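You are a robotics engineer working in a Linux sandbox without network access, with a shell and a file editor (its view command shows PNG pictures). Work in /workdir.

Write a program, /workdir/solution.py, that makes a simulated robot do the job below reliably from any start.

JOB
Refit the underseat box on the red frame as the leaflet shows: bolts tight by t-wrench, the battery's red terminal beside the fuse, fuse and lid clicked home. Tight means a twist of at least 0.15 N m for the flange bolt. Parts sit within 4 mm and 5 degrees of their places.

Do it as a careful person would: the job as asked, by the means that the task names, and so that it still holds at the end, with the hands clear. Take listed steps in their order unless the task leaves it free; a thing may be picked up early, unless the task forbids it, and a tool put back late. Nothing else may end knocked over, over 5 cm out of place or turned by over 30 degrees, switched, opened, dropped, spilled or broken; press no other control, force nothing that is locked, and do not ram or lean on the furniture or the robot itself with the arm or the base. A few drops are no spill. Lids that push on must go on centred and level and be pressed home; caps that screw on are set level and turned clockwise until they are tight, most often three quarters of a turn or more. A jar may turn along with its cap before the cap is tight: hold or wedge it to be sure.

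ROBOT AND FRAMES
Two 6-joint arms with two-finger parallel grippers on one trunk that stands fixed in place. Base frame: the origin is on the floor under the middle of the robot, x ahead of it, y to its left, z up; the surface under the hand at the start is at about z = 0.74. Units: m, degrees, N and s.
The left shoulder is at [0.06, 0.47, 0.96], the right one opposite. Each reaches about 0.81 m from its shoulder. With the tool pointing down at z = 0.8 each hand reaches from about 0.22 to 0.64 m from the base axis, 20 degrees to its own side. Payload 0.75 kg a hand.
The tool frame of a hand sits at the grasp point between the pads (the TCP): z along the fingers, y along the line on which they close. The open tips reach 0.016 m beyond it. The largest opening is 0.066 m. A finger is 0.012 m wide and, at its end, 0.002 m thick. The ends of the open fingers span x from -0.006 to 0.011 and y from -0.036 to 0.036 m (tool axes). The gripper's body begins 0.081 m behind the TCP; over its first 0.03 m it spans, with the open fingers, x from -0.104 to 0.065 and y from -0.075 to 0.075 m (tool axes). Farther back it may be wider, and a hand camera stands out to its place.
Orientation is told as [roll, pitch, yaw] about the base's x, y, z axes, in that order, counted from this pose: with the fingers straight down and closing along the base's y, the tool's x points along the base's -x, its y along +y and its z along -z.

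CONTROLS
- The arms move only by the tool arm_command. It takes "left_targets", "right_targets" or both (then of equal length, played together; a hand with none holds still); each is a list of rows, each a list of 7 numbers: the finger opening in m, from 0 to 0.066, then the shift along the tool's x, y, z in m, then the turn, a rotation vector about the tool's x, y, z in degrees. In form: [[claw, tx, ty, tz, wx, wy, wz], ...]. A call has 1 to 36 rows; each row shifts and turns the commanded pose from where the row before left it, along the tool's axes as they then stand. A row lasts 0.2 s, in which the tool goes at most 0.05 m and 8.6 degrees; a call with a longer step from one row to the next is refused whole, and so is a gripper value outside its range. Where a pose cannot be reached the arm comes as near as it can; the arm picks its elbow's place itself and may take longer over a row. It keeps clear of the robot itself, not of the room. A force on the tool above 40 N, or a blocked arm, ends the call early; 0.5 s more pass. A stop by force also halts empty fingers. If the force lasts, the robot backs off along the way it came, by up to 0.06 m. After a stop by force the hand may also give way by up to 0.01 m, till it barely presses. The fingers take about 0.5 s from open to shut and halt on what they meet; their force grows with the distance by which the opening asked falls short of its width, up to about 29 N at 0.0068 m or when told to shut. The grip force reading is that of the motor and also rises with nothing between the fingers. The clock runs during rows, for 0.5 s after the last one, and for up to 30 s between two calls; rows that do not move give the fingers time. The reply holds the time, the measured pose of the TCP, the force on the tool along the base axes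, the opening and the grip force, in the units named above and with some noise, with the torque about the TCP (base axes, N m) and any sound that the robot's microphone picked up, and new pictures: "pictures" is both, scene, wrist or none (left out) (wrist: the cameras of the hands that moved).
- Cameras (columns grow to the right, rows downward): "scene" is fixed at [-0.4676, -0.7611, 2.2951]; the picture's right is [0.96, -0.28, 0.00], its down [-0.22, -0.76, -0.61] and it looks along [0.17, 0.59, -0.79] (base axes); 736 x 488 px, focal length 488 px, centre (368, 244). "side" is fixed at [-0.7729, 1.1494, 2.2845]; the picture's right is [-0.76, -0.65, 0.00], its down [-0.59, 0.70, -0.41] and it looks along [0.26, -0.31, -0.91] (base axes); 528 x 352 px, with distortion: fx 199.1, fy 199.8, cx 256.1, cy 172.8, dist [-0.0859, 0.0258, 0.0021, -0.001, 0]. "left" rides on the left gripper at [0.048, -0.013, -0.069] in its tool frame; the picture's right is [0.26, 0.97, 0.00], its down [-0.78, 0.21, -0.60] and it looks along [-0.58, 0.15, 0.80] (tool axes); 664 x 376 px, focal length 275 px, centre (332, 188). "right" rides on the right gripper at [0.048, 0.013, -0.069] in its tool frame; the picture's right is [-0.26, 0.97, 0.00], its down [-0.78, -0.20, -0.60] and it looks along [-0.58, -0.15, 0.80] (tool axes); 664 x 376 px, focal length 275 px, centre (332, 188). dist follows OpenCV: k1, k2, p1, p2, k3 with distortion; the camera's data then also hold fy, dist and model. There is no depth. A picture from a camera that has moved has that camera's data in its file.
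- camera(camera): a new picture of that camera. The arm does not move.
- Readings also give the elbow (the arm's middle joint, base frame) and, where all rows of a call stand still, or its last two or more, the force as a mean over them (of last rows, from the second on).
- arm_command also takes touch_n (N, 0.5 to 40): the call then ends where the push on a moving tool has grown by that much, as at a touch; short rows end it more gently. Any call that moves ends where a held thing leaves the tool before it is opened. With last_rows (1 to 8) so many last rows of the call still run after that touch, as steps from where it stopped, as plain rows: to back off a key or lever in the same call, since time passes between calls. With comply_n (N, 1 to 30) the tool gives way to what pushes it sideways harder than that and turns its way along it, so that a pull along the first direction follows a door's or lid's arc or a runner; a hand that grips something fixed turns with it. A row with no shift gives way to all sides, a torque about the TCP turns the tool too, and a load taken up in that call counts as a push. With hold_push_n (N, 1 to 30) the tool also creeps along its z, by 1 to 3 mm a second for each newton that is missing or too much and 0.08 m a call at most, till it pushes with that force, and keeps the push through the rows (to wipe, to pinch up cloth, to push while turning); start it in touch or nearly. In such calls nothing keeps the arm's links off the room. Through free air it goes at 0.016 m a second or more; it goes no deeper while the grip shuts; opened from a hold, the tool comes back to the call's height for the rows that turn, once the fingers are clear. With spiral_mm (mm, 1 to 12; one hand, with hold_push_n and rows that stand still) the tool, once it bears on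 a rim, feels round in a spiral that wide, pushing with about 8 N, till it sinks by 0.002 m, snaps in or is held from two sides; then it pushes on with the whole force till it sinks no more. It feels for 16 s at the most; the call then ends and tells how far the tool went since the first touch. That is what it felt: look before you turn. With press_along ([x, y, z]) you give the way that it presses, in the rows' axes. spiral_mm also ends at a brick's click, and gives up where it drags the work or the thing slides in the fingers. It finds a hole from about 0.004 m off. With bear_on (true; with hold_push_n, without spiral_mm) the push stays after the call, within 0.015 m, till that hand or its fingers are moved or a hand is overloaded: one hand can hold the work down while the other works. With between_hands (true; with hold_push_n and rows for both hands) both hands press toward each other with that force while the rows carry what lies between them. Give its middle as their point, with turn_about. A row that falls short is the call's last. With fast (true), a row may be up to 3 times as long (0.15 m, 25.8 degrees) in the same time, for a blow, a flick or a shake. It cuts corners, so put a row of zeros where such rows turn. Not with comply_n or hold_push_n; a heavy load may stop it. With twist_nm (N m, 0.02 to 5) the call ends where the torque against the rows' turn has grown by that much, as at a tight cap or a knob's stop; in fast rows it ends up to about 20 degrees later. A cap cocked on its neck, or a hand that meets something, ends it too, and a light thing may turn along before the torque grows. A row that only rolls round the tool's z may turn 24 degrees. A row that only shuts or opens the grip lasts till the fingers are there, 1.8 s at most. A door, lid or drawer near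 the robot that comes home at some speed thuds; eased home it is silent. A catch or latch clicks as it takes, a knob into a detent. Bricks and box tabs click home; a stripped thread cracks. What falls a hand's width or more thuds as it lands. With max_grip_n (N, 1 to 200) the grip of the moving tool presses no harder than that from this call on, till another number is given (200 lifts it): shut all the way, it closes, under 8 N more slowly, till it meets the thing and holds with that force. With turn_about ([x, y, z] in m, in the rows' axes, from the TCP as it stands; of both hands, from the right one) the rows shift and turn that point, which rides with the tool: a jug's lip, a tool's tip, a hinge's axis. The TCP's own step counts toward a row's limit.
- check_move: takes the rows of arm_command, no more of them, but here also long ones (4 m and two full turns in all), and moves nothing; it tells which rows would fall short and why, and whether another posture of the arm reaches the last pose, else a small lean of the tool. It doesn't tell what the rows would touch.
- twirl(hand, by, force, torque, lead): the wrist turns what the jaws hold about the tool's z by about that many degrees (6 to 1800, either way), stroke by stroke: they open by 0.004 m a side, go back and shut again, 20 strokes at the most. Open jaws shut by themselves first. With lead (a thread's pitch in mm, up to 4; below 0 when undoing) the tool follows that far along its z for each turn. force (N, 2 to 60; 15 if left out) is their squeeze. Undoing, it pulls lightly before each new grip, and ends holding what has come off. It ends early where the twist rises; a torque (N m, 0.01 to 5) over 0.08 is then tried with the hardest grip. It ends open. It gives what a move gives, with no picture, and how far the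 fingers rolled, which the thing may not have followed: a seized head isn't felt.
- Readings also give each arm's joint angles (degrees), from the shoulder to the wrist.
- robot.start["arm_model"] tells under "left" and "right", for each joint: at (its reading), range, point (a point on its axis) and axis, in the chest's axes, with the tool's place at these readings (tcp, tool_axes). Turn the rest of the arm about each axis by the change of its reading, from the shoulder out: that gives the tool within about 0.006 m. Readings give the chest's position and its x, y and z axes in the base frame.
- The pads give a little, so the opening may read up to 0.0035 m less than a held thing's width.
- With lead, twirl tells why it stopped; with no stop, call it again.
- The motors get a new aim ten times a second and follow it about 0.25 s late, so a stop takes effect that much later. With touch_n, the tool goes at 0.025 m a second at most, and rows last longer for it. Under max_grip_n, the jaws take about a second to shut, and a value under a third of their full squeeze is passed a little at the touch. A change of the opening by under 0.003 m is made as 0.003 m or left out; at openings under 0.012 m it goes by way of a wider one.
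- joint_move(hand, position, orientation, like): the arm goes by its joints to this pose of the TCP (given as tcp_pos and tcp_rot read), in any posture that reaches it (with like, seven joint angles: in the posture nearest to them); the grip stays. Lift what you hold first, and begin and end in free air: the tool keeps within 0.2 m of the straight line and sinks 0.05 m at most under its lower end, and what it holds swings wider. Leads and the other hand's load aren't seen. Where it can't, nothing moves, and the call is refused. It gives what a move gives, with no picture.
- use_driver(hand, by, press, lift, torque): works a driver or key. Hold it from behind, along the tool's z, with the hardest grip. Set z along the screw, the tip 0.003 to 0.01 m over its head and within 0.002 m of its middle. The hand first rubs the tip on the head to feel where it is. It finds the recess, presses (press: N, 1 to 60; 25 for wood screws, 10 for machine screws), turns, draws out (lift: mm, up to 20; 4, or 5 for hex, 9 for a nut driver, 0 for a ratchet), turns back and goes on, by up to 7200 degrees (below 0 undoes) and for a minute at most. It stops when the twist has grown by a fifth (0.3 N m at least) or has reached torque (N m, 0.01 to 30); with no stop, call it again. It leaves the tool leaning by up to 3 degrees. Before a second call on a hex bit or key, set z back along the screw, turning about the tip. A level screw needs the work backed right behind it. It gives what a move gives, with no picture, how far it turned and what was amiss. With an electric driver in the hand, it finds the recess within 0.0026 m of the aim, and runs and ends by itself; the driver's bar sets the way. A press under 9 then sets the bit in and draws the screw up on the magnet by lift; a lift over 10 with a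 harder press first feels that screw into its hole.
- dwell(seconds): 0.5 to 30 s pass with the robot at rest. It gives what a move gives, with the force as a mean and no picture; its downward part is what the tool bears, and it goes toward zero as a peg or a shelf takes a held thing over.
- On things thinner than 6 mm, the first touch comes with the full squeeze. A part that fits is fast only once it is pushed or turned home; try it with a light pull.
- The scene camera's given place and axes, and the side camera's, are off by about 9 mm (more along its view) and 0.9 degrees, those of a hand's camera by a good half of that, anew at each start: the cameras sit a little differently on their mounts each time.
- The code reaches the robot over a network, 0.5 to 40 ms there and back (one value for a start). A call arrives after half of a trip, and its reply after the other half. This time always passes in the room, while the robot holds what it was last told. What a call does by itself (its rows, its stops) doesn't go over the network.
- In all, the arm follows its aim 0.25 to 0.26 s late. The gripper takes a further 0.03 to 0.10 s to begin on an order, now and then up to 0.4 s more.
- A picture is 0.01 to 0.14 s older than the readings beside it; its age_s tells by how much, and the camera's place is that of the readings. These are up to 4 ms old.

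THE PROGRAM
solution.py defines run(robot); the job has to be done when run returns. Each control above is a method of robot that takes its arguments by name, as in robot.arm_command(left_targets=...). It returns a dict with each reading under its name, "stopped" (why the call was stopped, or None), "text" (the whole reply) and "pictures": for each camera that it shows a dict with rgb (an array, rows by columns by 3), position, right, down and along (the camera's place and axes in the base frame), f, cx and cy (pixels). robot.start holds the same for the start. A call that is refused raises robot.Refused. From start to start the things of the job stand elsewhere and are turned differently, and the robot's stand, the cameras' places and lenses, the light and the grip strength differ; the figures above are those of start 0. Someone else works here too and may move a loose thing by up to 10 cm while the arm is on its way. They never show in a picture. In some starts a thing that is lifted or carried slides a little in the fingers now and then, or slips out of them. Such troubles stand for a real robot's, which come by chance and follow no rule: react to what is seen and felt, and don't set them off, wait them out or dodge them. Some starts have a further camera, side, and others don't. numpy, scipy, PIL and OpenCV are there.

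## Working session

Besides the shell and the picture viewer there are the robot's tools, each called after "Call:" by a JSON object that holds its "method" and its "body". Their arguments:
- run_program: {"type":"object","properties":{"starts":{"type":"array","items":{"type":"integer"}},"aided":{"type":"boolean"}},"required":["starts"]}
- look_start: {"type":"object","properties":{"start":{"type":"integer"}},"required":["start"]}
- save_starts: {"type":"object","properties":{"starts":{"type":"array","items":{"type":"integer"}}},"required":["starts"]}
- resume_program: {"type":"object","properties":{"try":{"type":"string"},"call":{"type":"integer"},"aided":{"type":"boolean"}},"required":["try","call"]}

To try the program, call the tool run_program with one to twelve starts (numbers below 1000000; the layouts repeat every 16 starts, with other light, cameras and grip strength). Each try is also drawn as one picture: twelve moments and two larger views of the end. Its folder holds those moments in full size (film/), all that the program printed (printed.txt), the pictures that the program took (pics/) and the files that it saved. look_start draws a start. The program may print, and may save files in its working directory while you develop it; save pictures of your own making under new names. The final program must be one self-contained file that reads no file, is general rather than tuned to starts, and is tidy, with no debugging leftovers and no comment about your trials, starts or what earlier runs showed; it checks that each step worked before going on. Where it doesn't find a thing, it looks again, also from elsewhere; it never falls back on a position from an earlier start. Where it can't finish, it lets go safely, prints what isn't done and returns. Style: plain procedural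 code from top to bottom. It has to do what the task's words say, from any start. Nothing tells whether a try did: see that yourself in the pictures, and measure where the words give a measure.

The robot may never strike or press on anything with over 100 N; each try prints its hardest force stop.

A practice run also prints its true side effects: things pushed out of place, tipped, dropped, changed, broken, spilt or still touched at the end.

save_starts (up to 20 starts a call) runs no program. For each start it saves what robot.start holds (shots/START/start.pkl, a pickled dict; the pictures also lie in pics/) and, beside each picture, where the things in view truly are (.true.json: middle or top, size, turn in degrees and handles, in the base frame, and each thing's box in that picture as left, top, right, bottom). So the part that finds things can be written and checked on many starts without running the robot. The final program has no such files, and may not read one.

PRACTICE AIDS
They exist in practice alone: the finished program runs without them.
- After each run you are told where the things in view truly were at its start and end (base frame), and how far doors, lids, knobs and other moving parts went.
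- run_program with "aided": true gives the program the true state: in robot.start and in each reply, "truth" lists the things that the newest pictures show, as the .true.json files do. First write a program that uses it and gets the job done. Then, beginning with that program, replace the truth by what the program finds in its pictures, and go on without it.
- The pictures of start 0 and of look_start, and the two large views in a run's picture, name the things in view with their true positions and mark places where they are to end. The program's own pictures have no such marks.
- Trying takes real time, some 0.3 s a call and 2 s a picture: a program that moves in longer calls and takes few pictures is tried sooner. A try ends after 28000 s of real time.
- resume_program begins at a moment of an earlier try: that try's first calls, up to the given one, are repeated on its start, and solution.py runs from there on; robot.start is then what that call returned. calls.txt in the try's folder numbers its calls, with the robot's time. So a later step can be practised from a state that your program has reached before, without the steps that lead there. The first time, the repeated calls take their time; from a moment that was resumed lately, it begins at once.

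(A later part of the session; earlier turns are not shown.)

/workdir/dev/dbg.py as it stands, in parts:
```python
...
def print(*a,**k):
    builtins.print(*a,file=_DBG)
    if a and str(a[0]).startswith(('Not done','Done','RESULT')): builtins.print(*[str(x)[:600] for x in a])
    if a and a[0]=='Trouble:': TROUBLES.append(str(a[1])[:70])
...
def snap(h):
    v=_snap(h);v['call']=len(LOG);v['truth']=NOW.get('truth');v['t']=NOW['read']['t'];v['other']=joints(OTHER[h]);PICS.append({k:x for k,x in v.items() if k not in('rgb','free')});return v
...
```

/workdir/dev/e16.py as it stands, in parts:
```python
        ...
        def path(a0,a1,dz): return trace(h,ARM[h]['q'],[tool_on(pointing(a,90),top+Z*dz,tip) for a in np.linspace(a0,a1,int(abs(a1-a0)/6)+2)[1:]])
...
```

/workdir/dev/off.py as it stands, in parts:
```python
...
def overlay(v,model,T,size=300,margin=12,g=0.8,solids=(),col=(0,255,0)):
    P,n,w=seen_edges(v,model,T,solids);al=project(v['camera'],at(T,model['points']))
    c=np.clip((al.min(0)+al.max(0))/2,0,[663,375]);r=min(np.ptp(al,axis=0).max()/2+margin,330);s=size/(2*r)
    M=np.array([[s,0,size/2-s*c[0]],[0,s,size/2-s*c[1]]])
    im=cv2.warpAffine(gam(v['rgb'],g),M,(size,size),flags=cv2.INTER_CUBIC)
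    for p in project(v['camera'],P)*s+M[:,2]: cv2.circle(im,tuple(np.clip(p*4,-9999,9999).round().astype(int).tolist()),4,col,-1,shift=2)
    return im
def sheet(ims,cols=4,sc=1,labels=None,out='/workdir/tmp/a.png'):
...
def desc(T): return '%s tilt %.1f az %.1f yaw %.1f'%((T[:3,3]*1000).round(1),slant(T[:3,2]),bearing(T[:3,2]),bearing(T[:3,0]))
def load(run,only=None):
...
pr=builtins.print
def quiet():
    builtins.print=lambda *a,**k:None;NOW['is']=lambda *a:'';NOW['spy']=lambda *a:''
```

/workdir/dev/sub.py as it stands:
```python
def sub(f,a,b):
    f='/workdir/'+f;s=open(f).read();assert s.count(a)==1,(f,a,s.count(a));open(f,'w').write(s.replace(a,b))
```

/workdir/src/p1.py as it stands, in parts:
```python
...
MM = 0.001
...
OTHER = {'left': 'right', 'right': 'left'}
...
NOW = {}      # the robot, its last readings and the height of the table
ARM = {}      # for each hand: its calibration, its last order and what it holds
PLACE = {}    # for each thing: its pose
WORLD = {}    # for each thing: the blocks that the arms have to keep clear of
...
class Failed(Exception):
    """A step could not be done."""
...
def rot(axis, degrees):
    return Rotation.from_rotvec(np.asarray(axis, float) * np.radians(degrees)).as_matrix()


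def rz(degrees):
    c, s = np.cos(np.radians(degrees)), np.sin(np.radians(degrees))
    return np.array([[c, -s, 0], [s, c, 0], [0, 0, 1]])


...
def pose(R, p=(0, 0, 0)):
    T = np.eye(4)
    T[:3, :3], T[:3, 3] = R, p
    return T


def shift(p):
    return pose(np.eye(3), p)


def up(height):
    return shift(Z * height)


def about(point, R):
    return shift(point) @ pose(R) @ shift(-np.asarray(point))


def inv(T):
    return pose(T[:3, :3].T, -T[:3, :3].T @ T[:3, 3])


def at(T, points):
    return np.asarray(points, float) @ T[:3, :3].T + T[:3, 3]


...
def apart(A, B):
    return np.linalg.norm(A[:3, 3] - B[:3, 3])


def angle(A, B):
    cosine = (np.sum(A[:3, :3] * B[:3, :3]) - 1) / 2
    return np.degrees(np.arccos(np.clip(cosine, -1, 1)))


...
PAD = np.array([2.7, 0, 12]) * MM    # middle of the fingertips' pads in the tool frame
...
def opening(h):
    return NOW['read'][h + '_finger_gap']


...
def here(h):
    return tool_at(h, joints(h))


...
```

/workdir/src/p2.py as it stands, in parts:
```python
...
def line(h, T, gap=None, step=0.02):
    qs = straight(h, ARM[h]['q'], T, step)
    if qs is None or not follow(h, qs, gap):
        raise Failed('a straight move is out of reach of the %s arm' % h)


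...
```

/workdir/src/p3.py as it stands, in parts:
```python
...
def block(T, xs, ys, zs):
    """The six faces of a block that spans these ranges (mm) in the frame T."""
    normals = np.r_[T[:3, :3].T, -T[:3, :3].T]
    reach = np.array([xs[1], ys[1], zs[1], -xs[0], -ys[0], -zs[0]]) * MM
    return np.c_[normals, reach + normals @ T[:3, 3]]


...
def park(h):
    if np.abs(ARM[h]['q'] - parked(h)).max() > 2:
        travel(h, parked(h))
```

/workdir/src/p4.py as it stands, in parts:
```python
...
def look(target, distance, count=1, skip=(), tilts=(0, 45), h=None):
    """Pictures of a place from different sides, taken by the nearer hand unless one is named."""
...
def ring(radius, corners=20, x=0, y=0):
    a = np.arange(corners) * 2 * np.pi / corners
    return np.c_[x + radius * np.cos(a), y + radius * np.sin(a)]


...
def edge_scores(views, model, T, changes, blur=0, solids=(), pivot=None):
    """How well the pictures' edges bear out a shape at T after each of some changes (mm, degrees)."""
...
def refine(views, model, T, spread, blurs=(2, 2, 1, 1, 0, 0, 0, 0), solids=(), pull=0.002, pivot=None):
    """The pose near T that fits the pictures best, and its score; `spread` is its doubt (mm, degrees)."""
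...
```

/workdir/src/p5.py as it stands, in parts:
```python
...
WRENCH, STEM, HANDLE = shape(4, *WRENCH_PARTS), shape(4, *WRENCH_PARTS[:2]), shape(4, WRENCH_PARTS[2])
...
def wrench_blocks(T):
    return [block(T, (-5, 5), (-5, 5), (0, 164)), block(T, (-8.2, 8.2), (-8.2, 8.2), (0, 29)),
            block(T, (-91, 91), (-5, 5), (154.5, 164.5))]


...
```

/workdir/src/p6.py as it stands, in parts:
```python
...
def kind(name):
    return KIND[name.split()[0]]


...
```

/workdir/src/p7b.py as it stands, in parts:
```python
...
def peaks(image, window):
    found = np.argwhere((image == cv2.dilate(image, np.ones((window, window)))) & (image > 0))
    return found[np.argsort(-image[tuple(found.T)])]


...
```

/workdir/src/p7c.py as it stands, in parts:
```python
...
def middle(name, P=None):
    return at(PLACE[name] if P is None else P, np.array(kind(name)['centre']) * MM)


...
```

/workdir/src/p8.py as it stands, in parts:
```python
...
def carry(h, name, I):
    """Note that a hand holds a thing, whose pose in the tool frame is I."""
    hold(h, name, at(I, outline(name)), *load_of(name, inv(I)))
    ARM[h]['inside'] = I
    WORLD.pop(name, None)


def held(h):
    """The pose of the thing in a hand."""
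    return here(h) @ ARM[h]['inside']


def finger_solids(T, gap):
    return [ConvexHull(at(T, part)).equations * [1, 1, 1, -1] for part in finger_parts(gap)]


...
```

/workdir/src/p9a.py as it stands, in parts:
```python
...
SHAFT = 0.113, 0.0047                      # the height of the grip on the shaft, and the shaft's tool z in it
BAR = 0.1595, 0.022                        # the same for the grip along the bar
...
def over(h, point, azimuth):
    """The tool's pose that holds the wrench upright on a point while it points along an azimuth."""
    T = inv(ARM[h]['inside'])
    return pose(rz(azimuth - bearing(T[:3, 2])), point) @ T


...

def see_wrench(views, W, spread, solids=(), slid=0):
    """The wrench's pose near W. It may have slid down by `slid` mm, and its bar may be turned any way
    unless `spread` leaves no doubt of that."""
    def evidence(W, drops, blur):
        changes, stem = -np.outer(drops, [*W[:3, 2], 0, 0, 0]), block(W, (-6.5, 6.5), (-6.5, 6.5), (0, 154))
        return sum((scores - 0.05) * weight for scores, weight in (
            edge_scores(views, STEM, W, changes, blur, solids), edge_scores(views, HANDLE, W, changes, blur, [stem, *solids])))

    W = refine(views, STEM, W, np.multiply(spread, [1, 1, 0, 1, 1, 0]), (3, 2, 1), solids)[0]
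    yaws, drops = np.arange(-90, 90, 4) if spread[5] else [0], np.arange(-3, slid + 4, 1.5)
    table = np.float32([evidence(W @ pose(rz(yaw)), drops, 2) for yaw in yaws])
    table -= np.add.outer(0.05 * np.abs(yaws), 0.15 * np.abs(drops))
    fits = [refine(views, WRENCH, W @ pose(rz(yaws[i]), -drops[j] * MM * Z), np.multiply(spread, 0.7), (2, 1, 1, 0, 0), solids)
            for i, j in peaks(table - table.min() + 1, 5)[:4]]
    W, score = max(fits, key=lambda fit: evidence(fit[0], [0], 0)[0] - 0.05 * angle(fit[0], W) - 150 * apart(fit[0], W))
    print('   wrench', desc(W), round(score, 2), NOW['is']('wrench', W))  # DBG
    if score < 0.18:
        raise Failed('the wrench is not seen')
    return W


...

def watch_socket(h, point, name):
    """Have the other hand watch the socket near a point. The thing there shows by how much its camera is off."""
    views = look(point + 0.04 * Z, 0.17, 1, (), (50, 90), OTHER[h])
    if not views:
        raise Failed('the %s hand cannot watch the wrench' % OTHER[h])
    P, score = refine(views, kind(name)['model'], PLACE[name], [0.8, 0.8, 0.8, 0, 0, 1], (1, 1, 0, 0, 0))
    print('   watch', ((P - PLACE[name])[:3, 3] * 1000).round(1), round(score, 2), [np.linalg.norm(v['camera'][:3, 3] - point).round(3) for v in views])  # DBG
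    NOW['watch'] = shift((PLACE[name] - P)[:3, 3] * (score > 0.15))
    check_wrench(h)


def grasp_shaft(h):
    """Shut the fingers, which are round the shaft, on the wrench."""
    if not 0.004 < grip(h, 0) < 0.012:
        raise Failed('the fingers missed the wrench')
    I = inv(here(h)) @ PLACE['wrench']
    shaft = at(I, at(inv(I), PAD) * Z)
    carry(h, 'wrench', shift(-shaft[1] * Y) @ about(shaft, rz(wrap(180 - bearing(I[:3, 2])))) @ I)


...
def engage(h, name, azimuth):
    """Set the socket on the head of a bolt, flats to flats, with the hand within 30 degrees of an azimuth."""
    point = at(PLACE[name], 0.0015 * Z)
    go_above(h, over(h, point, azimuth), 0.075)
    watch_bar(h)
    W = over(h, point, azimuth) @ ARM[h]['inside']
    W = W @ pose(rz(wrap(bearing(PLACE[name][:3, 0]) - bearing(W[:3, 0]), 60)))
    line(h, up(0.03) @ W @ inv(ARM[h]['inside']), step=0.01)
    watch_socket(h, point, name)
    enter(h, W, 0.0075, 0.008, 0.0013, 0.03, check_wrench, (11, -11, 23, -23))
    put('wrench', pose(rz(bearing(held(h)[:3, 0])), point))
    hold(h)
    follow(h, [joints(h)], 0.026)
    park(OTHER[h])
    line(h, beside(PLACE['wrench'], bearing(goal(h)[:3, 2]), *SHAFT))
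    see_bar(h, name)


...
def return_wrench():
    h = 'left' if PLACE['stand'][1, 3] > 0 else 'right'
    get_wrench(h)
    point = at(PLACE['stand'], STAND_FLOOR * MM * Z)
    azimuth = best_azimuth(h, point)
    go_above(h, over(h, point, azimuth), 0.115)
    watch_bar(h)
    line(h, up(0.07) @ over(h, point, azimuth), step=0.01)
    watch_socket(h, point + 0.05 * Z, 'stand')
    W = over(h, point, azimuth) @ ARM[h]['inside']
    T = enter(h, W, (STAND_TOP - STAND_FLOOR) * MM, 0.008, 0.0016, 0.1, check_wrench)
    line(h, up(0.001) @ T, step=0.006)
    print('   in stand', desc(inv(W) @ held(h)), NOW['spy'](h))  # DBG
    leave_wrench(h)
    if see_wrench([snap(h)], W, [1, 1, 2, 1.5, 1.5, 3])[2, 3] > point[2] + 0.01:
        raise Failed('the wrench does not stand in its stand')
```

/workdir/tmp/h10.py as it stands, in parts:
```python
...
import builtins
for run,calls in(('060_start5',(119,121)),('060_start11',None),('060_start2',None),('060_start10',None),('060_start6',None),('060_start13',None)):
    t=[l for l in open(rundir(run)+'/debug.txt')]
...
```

```bash
cd /workdir; sed -n 360,440p runs/060_start13/debug.txt | cut -c1-170; echo; grep -n "ring\|turned\|started\|enter" runs/060_start13/debug.txt | sed -n 14,34p | cut -c1-150;  sed -n 240,275p runs/060_start10/debug.txt | cut -c1-170
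```

```text
   enter 0 0 0 [ 0.4 -1.7  8.3] tilt 1.2 az 127.2 yaw 0.0 | TRUE off [-0.9 -0.   0.8] yaw -69 tilt 1
   wrench [ 409.  -133.4  884.1] tilt 0.4 az 62.4 yaw 96.2 0.46 | TRUE off [-0.7  0.2  0.1] yaw -69 tilt 0
   settle False 6 [0.9 0.1 0.2] [-0.1  0.2  0.3]
   enter -0.6 0 0 [ 0.7 -3.   7.4] tilt 1.4 az 108.6 yaw -0.1 | TRUE off [-1.2  0.8 -0.1] yaw -68 tilt 1
   wrench [ 408.1 -132.2  884.5] tilt 1.3 az 16.1 yaw 96.3 0.43 | TRUE off [-0.1  0.3  0.5] yaw -67 tilt 1
   settle True 6 [ 0.2 -0.1  0.1] [ 0.3 -0.3 -0. ]
   enter -0.3 0 11 [ 1.  -4.1  7.5] tilt 1.6 az 106.4 yaw 11.0 | TRUE off [-0.5  1.1 -0. ] yaw -56 tilt 1
   wrench [ 407.  -135.2  882.3] tilt 2.4 az 43.7 yaw 107.2 0.44 | TRUE off [-0.6  1.2  0.3] yaw -56 tilt 2
   settle True 5 [0.3 0.3 0.4] [0.2 0.3 0.3]
   enter -0.3 0 -11 [ 0.7 -2.6  8. ] tilt 1.2 az 96.7 yaw -11.0 | TRUE off [0.5 1.2 0.5] yaw -71 tilt 2
   wrench [ 407.5 -133.7  881.2] tilt 0.5 az -16.4 yaw 85.1 0.42 | TRUE off [0.2 0.1 0.2] yaw -71 tilt 1
   settle True 3 [0.2 0.2 0.5] [ 0.1 -0.5 -0.1]
   enter -0.3 0 23 [ 1.5 -1.4  6.6] tilt 1.2 az 125.5 yaw 23.0 | TRUE off [-0.4  1.1  0.1] yaw -37 tilt 0
   wrench [ 408.7 -134.4  882.5] tilt 1.3 az 67.2 yaw 119.0 0.45 | TRUE off [-0.5  0.4  0.5] yaw -37 tilt 1
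   settle True 3 [-0.1  0.3  0.2] [0.3 0.1 0.2]
   enter -0.3 0 -23 [-0.3 -1.6  6. ] tilt 0.9 az 83.5 yaw -23.2 | TRUE off [ 0.9  0.5 -0.5] yaw -70 tilt 1
   wrench [ 408.  -132.4  882.9] tilt 0.5 az -88.9 yaw 73.0 0.44 | TRUE off [-1.   0.9 -0.2] yaw -70 tilt 1
   settle False 6 [ 0.8 -0.9  0.9] [-0.1 -0.4 -0.6]
   enter -0.6 -1.0 0 [-0.8 -1.7  7.5] tilt 1.3 az 100.5 yaw -0.0 | TRUE off [-1.3  0.5  0. ] yaw -47 tilt 0
   wrench [ 407.6 -134.5  884.7] tilt 1.9 az 55.5 yaw 96.3 0.45 | TRUE off [0.1 0.7 0.6] yaw -47 tilt 1
   settle True 4 [ 0.3  0.1 -0. ] [-0.1  0.2  0.3]
   enter -0.6 1.0 0 [ 2.  -2.3  8.1] tilt 1.3 az 89.3 yaw -0.1 | TRUE off [-0.   1.6  0.6] yaw -47 tilt 1
   wrench [ 407.4 -131.9  883.5] tilt 1.4 az 19.0 yaw 95.9 0.44 | TRUE off [0.4 0.8 0.5] yaw -47 tilt 2
   settle True 1 [-0.4  0.1  0.4] [-0.   0.3  0. ]
   enter 1.1 -0.0 0 [ 0.5 -3.9  7.1] tilt 1.2 az 93.9 yaw -0.2 | TRUE off [0.9 1.2 0.5] yaw -46 tilt 1
   wrench [ 408.1 -133.2  882.3] tilt 1.8 az 0.1 yaw 96.0 0.43 | TRUE off [-0.3  0.8  0.3] yaw -46 tilt 2
   settle True 1 [ 0.1 -0.4 -0.1] [-0.   0.1 -0.2]
   enter -1.1 -0.0 0 [ 0.9 -0.4  6.4] tilt 1.1 az 92.5 yaw 0.1 | TRUE off [-0.6  0.3 -0.1] yaw -46 tilt 1
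   wrench [ 408.1 -132.9  883.4] tilt 0.1 az -83.6 yaw 96.3 0.45 | TRUE off [-0.9  0.   0.4] yaw -46 tilt 0
   settle True 1 [-0.1  0.   0.1] [-0.2  0.  -0.2]
   enter 0.5 -1.0 0 [-0.2 -3.5  7.8] tilt 1.1 az 110.8 yaw 0.1 | TRUE off [-0.3  0.   0.3] yaw -46 tilt 0
   wrench [ 409.2 -134.1  883.7] tilt 1.2 az 38.3 yaw 96.2 0.43 | TRUE off [-1.4  0.9  0.7] yaw -46 tilt 1
   settle True 2 [-0.4 -0.1  0.1] [0.  0.4 0.2]
   enter 0.6 1.0 0 [ 0.7 -3.7  6.5] tilt 0.9 az 85.4 yaw -0.2 | TRUE off [-1.   0.6 -0. ] yaw -45 tilt 2
   wrench [ 407.8 -132.6  884.5] tilt 1.7 az 17.4 yaw 96.2 0.45 | TRUE off [-0.9  0.1  0.5] yaw -45 tilt 2
   settle True 5 [ 0.  -0.4  0.2] [-0.1  0.2 -0. ]
   enter -2.0 -0.0 0 [0.4 0.8 7.7] tilt 1.2 az 84.8 yaw -0.2 | TRUE off [-0.9  0.9  0.1] yaw -45 tilt 0
   wrench [ 405.6 -134.5  882.1] tilt 1.4 az 32.1 yaw 96.0 0.45 | TRUE off [ 0.3  0.6 -0.9] yaw -45 tilt 1
   settle True 3 [-0.2  0.2  0.1] [-0.   0.3  0. ]
   enter -1.2 -1.6 0 [-1.7 -1.1  7. ] tilt 1.0 az 105.8 yaw -0.1 | TRUE off [ 0.6  0.4 -0.5] yaw -45 tilt 1
   wrench [ 406.9 -135.7  883.6] tilt 1.2 az 33.9 yaw 96.1 0.43 | TRUE off [-0.6  0.3 -0.4] yaw -45 tilt 1
   settle True 2 [-0.2 -0.3  0.1] [-0.   0.3 -0.1]
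   enter 0.4 -1.9 0 [-2.  -4.9  6.9] tilt 1.5 az 116.8 yaw -0.1 | TRUE off [-0.   1.  -0.7] yaw -45 tilt 2
   wrench [ 408.9 -134.6  885. ] tilt 1.4 az 12.3 yaw 96.1 0.44 | TRUE off [-1.1  0.8 -0. ] yaw -44 tilt 2
   settle False 6 [ 0.2 -0.2  0.8] [0.1 0.3 0.2]
   enter 1.8 -0.9 0 [ 0.1 -5.3  7.5] tilt 1.2 az 118.8 yaw -0.3 | TRUE off [-0.4  0.3 -0. ] yaw -44 tilt 1
   wrench [ 411.7 -133.8  884.1] tilt 1.8 az 25.2 yaw 96.2 0.39 | TRUE off [0.  0.2 1. ] yaw -44 tilt 2
   settle True 1 [ 0.1 -0.2 -0.1] [0.1 0.2 0.1]
   enter 1.8 0.9 0 [ 2.6 -5.2  8.7] tilt 1.4 az 100.4 yaw -0.0 | TRUE off [-0.3  0.2  1.2] yaw -44 tilt 1
   wrench [ 409.7 -130.9  882. ] tilt 2.3 az 27.4 yaw 96.2 0.41 | TRUE off [-0.4  1.6 -0.1] yaw -43 tilt 2
   settle True 2 [-0.   0.3  0.4] [-0.2  0.4  0.3]
   enter 0.4 1.9 0 [ 4.  -3.1  7.7] tilt 1.3 az 108.7 yaw -0.3 | TRUE off [0.6 1.1 0.1] yaw -43 tilt 1
   wrench [ 408.6 -128.1  883.9] tilt 1.3 az -40.7 yaw 96.4 0.42 | TRUE off [-0.9 -0.4 -0.2] yaw -43 tilt 2
   settle True 5 [-0.3 -0.2  0. ] [ 0.4  0.2 -0.3]
   enter -1.2 1.6 0 [ 3.4 -0.1  7. ] tilt 1.3 az 94.0 yaw -0.1 | TRUE off [-0.4  0.7 -0.5] yaw -43 tilt 1
   wrench [ 406.5 -132.6  883.5] tilt 1.4 az 28.2 yaw 96.1 0.44 | TRUE off [-0.8  0.4 -0.5] yaw -43 tilt 2
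 ['traced', 'tighten', 'engage', 'enter']
Trouble: the wrench does not go in
   sweep -31.00775243718033 118.99224756281967
   wrench [ 409.  -132.2  943.6] tilt 0.6 az -33.8 yaw 164.9 0.37 | TRUE off [-0.2 -0.7 -0.4] yaw -14 tilt 0
   watch [-0.6 -0.  -0.4] 0.21 [np.float64(0.203)]
   wrench [ 409.5 -133.3  900.5] tilt 1.8 az 125.7 yaw 156.2 0.44 | TRUE off [-1.   0.9 -0.6] yaw -23 tilt 1
   settle False 6 [0.4 0.2 0.6] [-0.2  0.4 -0.3]
   enter 0 0 0 [-1.4 -2.2  7.7] tilt 1.5 az 54.2 yaw 0.2 | TRUE off [-0.   0.9  0.2] yaw -18 tilt 4
   wrench [ 403.3 -137.4  883.6] tilt 4.7 az 38.9 yaw 156.5 0.43 | TRUE off [-1.4  0.9  0.3] yaw -17 tilt 5
   settle True 4 [-0.1 -0.3 -0.3] [-0.1  0.   0.2]
   enter -0.6 0 0 [-1.7 -2.2  7.7] tilt 1.7 az 56.3 yaw 0.1 | TRUE off [-0.9  1.6  0.2] yaw -17 tilt 1
   wrench [ 409.3 -131.9  882.9] tilt 0.5 az 126.4 yaw 156.5 0.39 | TRUE off [-1.1  1.6  0.9] yaw -17 tilt 1
   settle True 0 [-0.1 -0.4 -0.1] [-0.   0.2  0. ]
   enter -0.3 0 11 [-1.3 -1.6  6.8] tilt 1.4 az 64.9 yaw 11.1 | TRUE off [-0.9  1.3  0.2] yaw -6 tilt 2
   wrench [ 409.4 -133.7  884. ] tilt 0.8 az -9.7 yaw 167.2 0.39 | TRUE off [-0.4  0.1  1. ] yaw -6 tilt 2
   settle True 2 [0.  0.2 0.5] [0.2 0.3 0.4]
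   enter -0.3 0 -11 [-0.2 -0.2  1.3] tilt 0.5 az 50.6 yaw -11.0 | TRUE off [0.4 0.4 0.8] yaw -22 tilt 1
   wrench [ 410.  -131.8  873.7] tilt 0.7 az -37.7 yaw 158.4 0.55 | TRUE off [0.8 0.5 2.7] yaw -21 tilt 1
   wrench [ 409.3 -131.5  867.5] tilt 0.7 az 161.5 yaw -132.8 0.54 | TRUE off [-1.7  0.9 -3.5] yaw -133 tilt 0
   stroke 0 111 114 0.0065
   wrench [ 409.2 -131.9  869.4] tilt 0.2 az 113.7 yaw -65.1 0.58 | TRUE off [-0.9  0.4 -0.6] yaw 115 tilt 0
   stroke 1 112 114 0.0065
   wrench [ 409.  -131.   868.1] tilt 0.3 az -158.6 yaw 4.4 0.55 | TRUE off [-1.4  0.8 -1.9] yaw 4 tilt 0
   stroke 2 111 114 0.0065
   wrench [ 409.2 -131.7  867.3] tilt 0.6 az 147.6 yaw 71.5 0.54 | TRUE off [-1.5  0.7 -2.7] yaw -109 tilt 0

124:   started [ 0.1 -0.2  0. ] tilt 2.3 az -37.1 yaw 50.5 0.36 | TRUE off [-1.2 -0.  -0.5] yaw 111 tilt 0
126:   ring [ 0.5  0.1 -0.3] 0.47
144:   ring [ 0.8 -0.1 -0.5] 0.48
167:   ring [ 0.6 -0.1 -0.4] 0.46
190:   enter 0 0 0 [-0.1 -0.1 -0.5] tilt 0.1 az 49.8 yaw 0.0 | TRUE off [-0.3  0.1 -1.7] yaw -44 tilt 0
191:   turned [ 0.1 -0.1 -1.1] tilt 0.6 az -145.5 yaw 65.3 | TRUE off [-0.3  0.  -2.3] yaw -83 tilt 0
192:   started [ 0.1 -0.5  0.7] tilt 2.5 az -27.1 yaw 36.3 0.34 | TRUE off [-0.3 -0.4 -0.5] yaw -83 tilt 0
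194:   ring [ 1.3  0.5 -0.6] 0.47
208:   enter 0 0 0 [ 1.  -0.  -0.6] tilt 0.1 az 26.1 yaw 0.0 | TRUE off [ 0.3  1.1 -2.1] yaw 60 tilt 0
209:   turned [ 0.7  0.4 -0.7] tilt 0.3 az -171.0 yaw 50.3 | TRUE off [ 1.   0.6 -2.2] yaw 19 tilt 0
210:   started [-0.2 -0.1 -0.1] tilt 0.6 az 59.2 yaw 19.0 0.36 | TRUE off [-0.   0.1 -1.6] yaw 19 tilt 0
221:   enter 0 0 0 [ 3.6 -0.6  7.1] tilt 1.0 az 158.4 yaw -0.0 | TRUE off [-1.1 -0.9 -0.2] yaw -21 tilt 0
224:   enter -0.6 0 0 [0.1 0.  2.2] tilt 0.3 az 176.8 yaw -0.1 | TRUE off [-0.4 -1.   1.9] yaw -21 tilt 1
264:   enter 0 0 0 [-0.5  0.9  1.2] tilt 0.4 az -131.6 yaw 0.1 | TRUE off [-1.1 -0.3  0.5] yaw 16 tilt 0
284:   enter 0 0 0 [-1.5 -1.4  1. ] tilt 0.4 az 76.1 yaw 0.1 | TRUE off [-1.8 -0.3 -0.7] yaw 178 tilt 2
303:   enter 0 0 0 [-2.4 -0.7  6. ] tilt 0.9 az 5.8 yaw -0.0 | TRUE off [-1.9 -0.7 -1.5] yaw 170 tilt 0
306:   enter -0.6 0 0 [ 0.1 -0.6  0.3] tilt 0.3 az -47.7 yaw 0.2 | TRUE off [-1.4  0.9 -0.2] yaw 170 tilt 0
360:   enter 0 0 0 [ 0.4 -1.7  8.3] tilt 1.2 az 127.2 yaw 0.0 | TRUE off [-0.9 -0.   0.8] yaw -69 tilt 1
363:   enter -0.6 0 0 [ 0.7 -3.   7.4] tilt 1.4 az 108.6 yaw -0.1 | TRUE off [-1.2  0.8 -0.1] yaw -68 tilt 1
366:   enter -0.3 0 11 [ 1.  -4.1  7.5] tilt 1.6 az 106.4 yaw 11.0 | TRUE off [-0.5  1.1 -0. ] yaw -56 tilt 1
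369:   enter -0.3 0 -11 [ 0.7 -2.6  8. ] tilt 1.2 az 96.7 yaw -11.0 | TRUE off [0.5 1.2 0.5] yaw -71 tilt 2
   sweep -119.57296816347383 36.427031836526176
   wrench [499.5  77.8 944.4] tilt 3.0 az 121.5 yaw -1.4 0.37 | TRUE off [ 2.2 -0.5  1.2] yaw 1 tilt 3
   watch [-2.1 -2.6 -2.8] 0.24 [np.float64(0.197)]
   wrench [500.2  80.3 906.9] tilt 0.9 az -174.7 yaw -12.9 0.42 | TRUE off [ 2.9 -0.9  4.9] yaw -11 tilt 1
   settle True 4 [-0.2 -0.4 -0.4] [ 0.1  0.1 -0. ]
   enter 0 0 0 [ 2.1 -1.7  7.2] tilt 1.0 az 140.0 yaw -0.1 | TRUE off [ 3.4 -0.9  4.2] yaw -11 tilt 0
   wrench [497.1  81.3 880.5] tilt 0.7 az -84.7 yaw -13.0 0.43 | TRUE off [ 3.2 -0.6  1.5] yaw -11 tilt 1
   settle True 1 [-0.2  0.2  0.3] [ 0.3 -0.1 -0.3]
   enter -0.6 0 0 [ 0.3 -0.4  4. ] tilt 0.5 az 128.6 yaw -0.0 | TRUE off [ 3.4 -0.8  2. ] yaw -11 tilt 0
   wrench [497.9  80.8 869.8] tilt 0.6 az 68.3 yaw -10.8 0.56 | TRUE off [ 2.2 -0.4 -2.2] yaw -10 tilt 1
   wrench [498.4  81.6 866.9] tilt 0.5 az -27.4 yaw 58.4 0.45 | TRUE off [ 4.  -0.8  0.9] yaw -121 tilt 0
   stroke 0 111 114 0.0086
   wrench [497.7  82.1 869.8] tilt 1.1 az -58.4 yaw 124.3 0.37 | TRUE off [ 3.5 -1.2  3.8] yaw 125 tilt 0
   stroke 1 114 114 0.0065
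   wrench [498.5  80.8 868.5] tilt 1.3 az -70.2 yaw 72.4 0.47 | TRUE off [ 4.2 -3.   3.5] yaw 73 tilt 0
   stroke 2 52 114 0.0058
   wrench [497.9  80.5 866.6] tilt 0.8 az -1.6 yaw 72.7 0.5 | TRUE off [ 4.  -1.6  1.6] yaw 73 tilt 0
   settle True 1 [0.  0.5 0.1] [0.4 0.1 0.1]
   wrench [496.   80.2 944. ] tilt 1.4 az 158.6 yaw 134.2 0.49 | TRUE off [ 2.1 -0.1 -2. ] yaw 134 tilt 2
   watch [-0.6 -0.8  0. ] 0.23 [np.float64(0.201)]
   wrench [501.4  81.6 898.3] tilt 1.4 az -166.4 yaw 138.0 0.49 | TRUE off [2.4 0.1 0.3] yaw 138 tilt 0
   settle False 6 [ 0.1 -0.5  0.5] [-0.3  0.  -0.1]
   enter 0 0 0 [-2.3 -1.   8.7] tilt 1.1 az 22.0 yaw -0.1 | TRUE off [ 3.4 -1.2  0.3] yaw 138 tilt 2
   wrench [495.6  83.5 875.9] tilt 1.9 az -16.0 yaw 138.0 0.47 | TRUE off [ 2.2 -0.3 -1.2] yaw 138 tilt 2
   settle True 3 [-0.1 -0.   0.4] [-0.4  0.2  0. ]
   enter -0.6 0 0 [ 0.7 -0.7  0. ] tilt 0.1 az 80.2 yaw 0.2 | TRUE off [ 2.4 -0.1 -1.4] yaw 138 tilt 1
   wrench [498.2  81.1 862.7] tilt 0.2 az 97.3 yaw 137.5 0.55 | TRUE off [ 2.1 -0.6 -2.3] yaw 138 tilt 0
   settle False 3 [ 1.   1.1 -0.3] [-0.3 -0.2 -0.4]
   [881 arm_command] stopped in row 4 (left hand): the torque grew by the amount asked; the commanded pose is now the measured one
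   pulled False 13 55 0.009 [-0.13, -0.06, 0.25]
   wrench [497.2  81.4 863.6] tilt 0.7 az 94.7 yaw 130.2 0.51 | TRUE off [ 2.1  0.4 -1.4] yaw 130 tilt 0
   tight? 1 7
   settle True 2 [ 0.  -0.3 -1.2] [ 0.1 -0.1 -0.3]
   [896 arm_command] stopped in row 3 (left hand): the torque grew by the amount asked; the commanded pose is now the measured one
   pulled False 10 55 0.009 [-0.1, -0.06, 0.44]
   wrench [497.6  80.8 865.9] tilt 0.5 az 48.7 yaw 125.8 0.53 | TRUE off [ 3.1 -0.6  0.9] yaw 127 tilt 0
```

```bash
cd /workdir; sed -n 348,360p runs/060_start13/debug.txt | cut -c1-170; python - <<'E'
import sys;sys.path.insert(0,'/workdir/dev')
from off import *
V,L=load('060_start13',lambda v:False)
for i,v in enumerate(V):
    t=[t for t in v['truth'] or [] if t['name']=='short t-wrench']
    if t and -0.14<t[0]['centre'][1]<-0.12: pr(i,v['hand'],v['call'],v['gap'],desc(v['tool']),t and (t[0]['centre'],t[0]['yaw'],t[0]['tilt'])); n=locals().get('n',0)+1
    if locals().get('n',0)>12: break
c=v['call']
V,L=load('060_start13',lambda v:c-32<v['call']<=c)
sheet([v['rgb'] for v in V if 'rgb' in v][:12],3,0.75,[v['call'] for v in V if 'rgb' in v])
E
```

```text
   wrench [544.3 231.8 865.7] tilt 0.3 az -172.8 yaw -169.6 0.54 | TRUE off [-1.1 -0.2 -0.3] yaw 10 tilt 0
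   tight? 1 22
   settle False 3 [-0.  -0.7  1.2] [-0.2 -0.6  0. ]
== step 9 tightening bolt 3 call 1123 t 2317.4 cpu 258 pics 311 09:12:51
   wrench [361.1  -0.9 937.2] tilt 0.7 az 170.2 yaw 152.5 0.43 | TRUE off [-0.9 -0.7 -0.8] yaw -27 tilt 1
   wrench [361.8  -0.4 938.9] tilt 0.7 az 142.5 yaw 152.4 0.46 | TRUE off [-0.   0.2 -0.1] yaw -27 tilt 1
   settle True 0 [-0.1 -0.4 -0.8] [-0.   0.2 -0.3]
   sweep -31.00775243718033 118.99224756281967
   wrench [ 406.9 -132.1  947.8] tilt 0.7 az 51.5 yaw 124.5 0.32 | TRUE off [-0.5  0.7  1.8] yaw -49 tilt 0
   watch [-0.9 -0.6 -0.1] 0.22 [np.float64(0.191)]
   wrench [ 409.6 -133.   899.4] tilt 0.9 az -139.9 yaw 96.3 0.45 | TRUE off [-1.4  0.2  0.4] yaw -75 tilt 1
   settle True 3 [-0.  -0.2 -0.3] [0.1 0.3 0.4]
   enter 0 0 0 [ 0.4 -1.7  8.3] tilt 1.2 az 127.2 yaw 0.0 | TRUE off [-0.9 -0.   0.8] yaw -69 tilt 1
315 left 1139 0.0658 [ 356.4  -14.5 1198.3] tilt 131.3 az -94.2 yaw 169.1 ([0.408, -0.132, 1.028], -49.0, 0)
316 left 1140 0.0658 [ 356.4  -14.5 1198.3] tilt 131.3 az -94.2 yaw 169.1 ([0.408, -0.132, 1.028], -49.0, 0)
317 right 1141 0.0068 [ 405.7 -133.9 1030.5] tilt 90.1 az 43.9 yaw 156.9 ([0.408, -0.132, 1.028], -49.0, 0)
318 left 1145 0.0658 [388.5 -57.9 956.1] tilt 136.0 az -61.8 yaw 43.2 ([0.41, -0.134, 0.981], -75.0, 1)
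319 left 1146 0.0658 [388.5 -57.9 956.1] tilt 136.0 az -61.8 yaw 43.2 ([0.41, -0.134, 0.981], -75.0, 1)
320 right 1147 0.0065 [ 406.5 -135.2  983.1] tilt 89.3 az 15.7 yaw 51.4 ([0.41, -0.134, 0.981], -75.0, 1)
321 right 1153 0.0065 [ 408.  -134.4  962.5] tilt 89.1 az 15.8 yaw 51.8 ([0.411, -0.133, 0.96], -69.0, 1)
322 left 1155 0.0658 [390.5 -57.3 957.3] tilt 135.9 az -61.6 yaw 43.3 ([0.41, -0.133, 0.966], -69.0, 0)
323 right 1156 0.0065 [ 407.8 -134.2  968.6] tilt 90.2 az 15.7 yaw 157.8 ([0.41, -0.133, 0.966], -69.0, 0)
324 right 1165 0.0065 [ 409.3 -133.6  962.3] tilt 88.6 az 15.7 yaw 41.8 ([0.412, -0.133, 0.96], -68.0, 1)
325 left 1167 0.0658 [391.1 -57.3 958.4] tilt 135.7 az -61.7 yaw 43.3 ([0.41, -0.132, 0.966], -67.0, 1)
326 right 1168 0.0065 [ 408.2 -133.   968.9] tilt 89.9 az 15.8 yaw 97.1 ([0.41, -0.132, 0.966], -67.0, 1)
327 right 1177 0.0062 [ 410.  -133.5  962.2] tilt 86.9 az 26.7 yaw 34.6 ([0.412, -0.133, 0.96], -56.0, 1)
```

View /workdir/tmp/a.png

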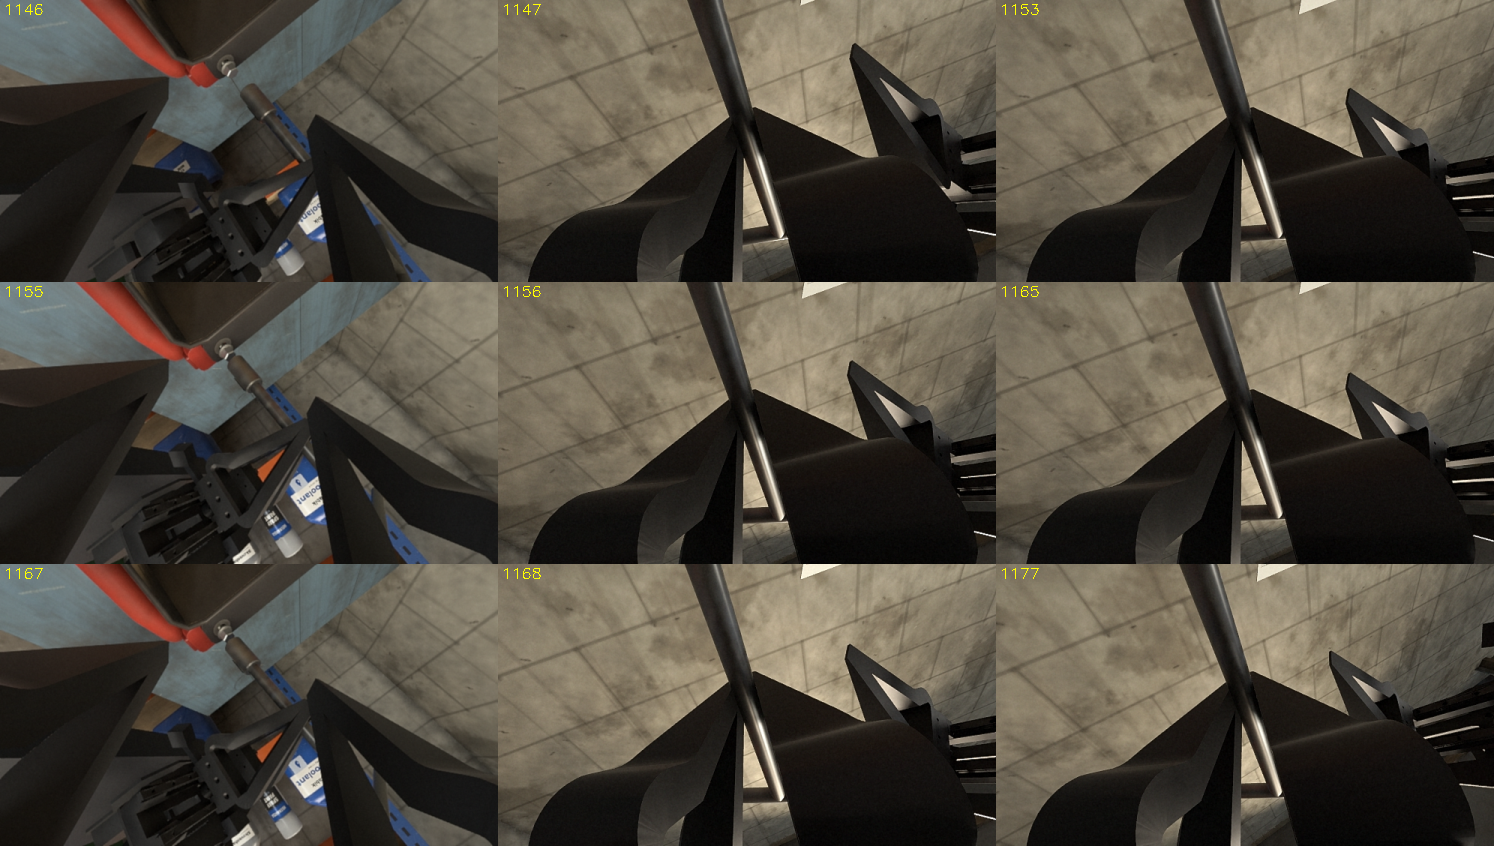

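```bash
cd /workdir; cp -r src tmp/bak/src_1000; cat > tmp/ed.py <<'E'
exec(open('/workdir/dev/sub.py').read())
s=open('src/p9a.py').read()
a=s.index('def see_wrench(');b=s.index('def grasp_shaft(')
new='''def evidence(views, W, drops, blur, solids):
    """How much the views bear out the wrench, if it is lower than W by each of `drops` (mm)."""
    changes, stem = -np.outer(drops, [*W[:3, 2], 0, 0, 0]), block(W, (-6.5, 6.5), (-6.5, 6.5), (0, 154))
    return sum((scores - 0.05) * weight for scores, weight in (
        edge_scores(views, STEM, W, changes, blur, solids), edge_scores(views, HANDLE, W, changes, blur, [stem, *solids])))


def fit_wrench(views, W, spread, solids, slid):
    """The wrench's likely poses near W, with their scores. It may have slid down by `slid` mm, and its bar
    may be turned any way unless `spread` leaves no doubt of that."""
    W = refine(views, STEM, W, np.multiply(spread, [1, 1, 0, 1, 1, 0]), (3, 2, 1), solids)[0]
    yaws, drops = np.arange(-90, 90, 4) if spread[5] else [0], np.arange(-3, slid + 4, 1.5)
    table = np.float32([evidence(views, W @ pose(rz(yaw)), drops, 2, solids) for yaw in yaws])
    table -= np.add.outer(0.05 * np.abs(yaws), 0.15 * np.abs(drops))
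    return [refine(views, WRENCH, W @ pose(rz(yaws[i]), -drops[j] * MM * Z), np.multiply(spread, 0.7), (2, 1, 1, 0, 0), solids)
            for i, j in peaks(table - table.min() + 1, 5)[:4]]


def see_wrench(views, W, spread, h=None):
    """The pose of the wrench that should be at W. It may lean on its foot, or have swung and slid in a hand."""
    if h:
        T = here(h)
        pads = at(T, [PAD[0], 0, SHAFT[1]])
        solids, slid = finger_solids(T, opening(h)), (BAR[0] - at(inv(W), pads)[2]) / MM
        changes = [about(pads, rot(T[:3, 1], swing)) for swing in range(-40, 41, 4)]
    else:
        solids, slid = (), 0
        changes = [about(W[:3, 3], rot([*axis, 0], 1)) for axis in [*ring(3.5, 6), *ring(7, 12)]]
    fits = []
    for some in ([np.eye(4)], changes):
        fits += [fit for change in some for fit in fit_wrench(views, change @ W, spread, solids, slid)]
        seen, score = max(fits, key=lambda fit: evidence(views, fit[0], [0], 0, solids)[0]
                          - 0.05 * angle(fit[0], W) - 150 * apart(fit[0], W))
        print('   wrench', desc(seen), round(score, 2), NOW['is']('wrench', seen))  # DBG
        if score > 0.33 and np.linalg.norm(seen[:3, 2] - W[:3, 2]) < 0.05:
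            break
    if score < 0.18:
        raise Failed('the wrench is not seen')
    return seen


def check_wrench(h, views=()):
    """See how the wrench sits in a hand: with its own camera, and with the other hand's views of the bar or
    else with that hand's camera as it watches the socket."""
    if not 0.004 < opening(h) < 0.012:
        raise Failed('the wrench is not in the hand')
    spread = [1.5, 1.5, 2, 1.5, 1.5, 4 if views else 0]
    views = views or [dict(view, camera=NOW['watch'] @ view['camera']) for view in [snap(OTHER[h])]]
    carry(h, 'wrench', inv(here(h)) @ see_wrench([snap(h), *views], held(h), spread, h))


def swung(h):
    return abs(ARM[h]['inside'][2, 2]) > 0.22


def watch_bar(h):
    """Have the other hand look down on the wrench in a hand."""
    views = look(at(held(h), 0.13 * Z), 0.25, 2, (), (25, 62), OTHER[h])
    if views:
        check_wrench(h, views)
    park(OTHER[h])


def watch_socket(h, W, name):
    """Have the other hand watch the socket go down to W and onto a thing, which shows by how much that
    hand's camera is off."""
    WORLD['wrench'] = [part for turn in range(-30, 31, 10) for part in wrench_blocks(W @ pose(rz(turn), 0.005 * Z))]
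    views = look(middle(name) + 0.04 * Z, 0.17, 1, ('wrench',), (50, 90), OTHER[h])
    del WORLD['wrench']
    if not views:
        raise Failed('the %s hand cannot watch the wrench' % OTHER[h])
    P, score = refine(views, kind(name)['model'], PLACE[name], [0.8, 0.8, 0.8, 0, 0, 1], (1, 1, 0, 0, 0))
    print('   watch', ((P - PLACE[name])[:3, 3] * 1000).round(1), round(score, 2), [np.linalg.norm(v['camera'][:3, 3] - middle(name)).round(3) for v in views])  # DBG
    NOW['watch'] = shift((PLACE[name] - P)[:3, 3] * (score > 0.15))
    check_wrench(h)


'''
open('src/p9a.py','w').write(s[:a]+new+s[b:])
sub('src/p9a.py',"watch_socket(h, point, name)\n    enter","watch_socket(h, W, name)\n    enter")
sub('src/p9a.py',"""    line(h, up(0.07) @ over(h, point, azimuth), step=0.01)
    watch_socket(h, point + 0.05 * Z, 'stand')
    W = over(h, point, azimuth) @ ARM[h]['inside']
""","""    W = over(h, point, azimuth) @ ARM[h]['inside']
    line(h, up(0.07) @ over(h, point, azimuth), step=0.01)
    watch_socket(h, up(0.04) @ W, 'stand')
""")
E
python tmp/ed.py; cat > tmp/i1.py <<'E'
import sys;sys.path.insert(0,'/workdir/dev')
from off import *
quiet()
V,L=load('060_start6',lambda v:v['call']>905)
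ims=[]
for own,oth,W0 in [(255,254,None),(258,257,None),(261,260,None),(264,263,None)]:
    v=V[own];T=v['tool'];here=lambda h:T;opening=lambda h:v['gap']
    t=[t for t in v['truth'] if t['name']=='short t-wrench'][0]
    W=pose(rz(t['yaw']+15),at(T,[PAD[0],0,SHAFT[1]])-0.113*Z)
    t0=time.process_time()
    try: P=see_wrench([v,V[oth]],W,[1.5,1.5,2,1.5,1.5,4],'right')
    except Failed: P=W
    pr(desc(P),at(P,0.082*Z)-t['centre'],t['yaw'],t['tilt'],edge_scores([v,V[oth]],WRENCH,P,np.zeros((1,6)),0,finger_solids(T,v['gap']))[0],time.process_time()-t0)
    ims+=[overlay(x,WRENCH,P,330) for x in (v,V[oth])]
V,L=load('060_start10',lambda v:any(t['name']=='short t-wrench' and t['tilt']>5 for t in v['truth'] or []))
for v in [v for v in V if 'rgb' in v][:4]:
    t=[t for t in v['truth'] if t['name']=='short t-wrench'][0]
    W=pose(rz(99),[0.4985,0.081,0.868]);t0=time.process_time()
    try: P=see_wrench([v],W,[1,1,1,1,1,3])
    except Failed: P=W
    pr(desc(P),at(P,0.082*Z)-t['centre'],t['yaw'],t['tilt'],edge_scores([v],WRENCH,P,np.zeros((1,6)))[0],time.process_time()-t0)
    ims+=[overlay(v,WRENCH,P,330)]
sheet(ims,4)
E
export OMP_NUM_THREADS=1; python tmp/i1.py
```

```text
[ 527.  -137.7  965.9] tilt 32.8 az -148.1 yaw -140.8 [0.0372 0.0448 0.0378] -159.0 20 [0.2183] 4.991485837999999
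[ 537.9 -124.6  966.5] tilt 36.9 az -147.6 yaw -141.6 [0.0474 0.051  0.0431] -163.0 22 [0.2115] 3.9095900070000003
[ 420.6 -212.   956. ] tilt 20.8 az 40.3 yaw 171.3 [ 0.0028  0.0008 -0.0004] 172.0 21 [0.416] 5.686390309
[ 416.6 -213.9  958.5] tilt 21.8 az 41.1 yaw 171.5 [-0.0005  0.0001 -0.0004] 172.0 22 [0.4124] 5.710121122000002
[498.6  81.3 866.5] tilt 6.8 az 88.6 yaw -179.2 [ 0.0038 -0.     -0.0001] 1.0 7 [0.4741] 1.575105723
[498.8  81.7 867. ] tilt 7.1 az 90.1 yaw -179.1 [ 0.0038 -0.0002  0.0004] 1.0 7 [0.4719] 1.7362737680000002
[497.4  80.5 864.7] tilt 7.8 az 93.6 yaw -179.7 [ 0.0017 -0.0004 -0.0021] 1.0 7 [0.558] 1.8017541630000018
[499.3  80.7 865.8] tilt 7.4 az 92.2 yaw 0.4 [ 0.0039 -0.0008 -0.0008] 1.0 7 [0.4335] 2.670288321000001
```

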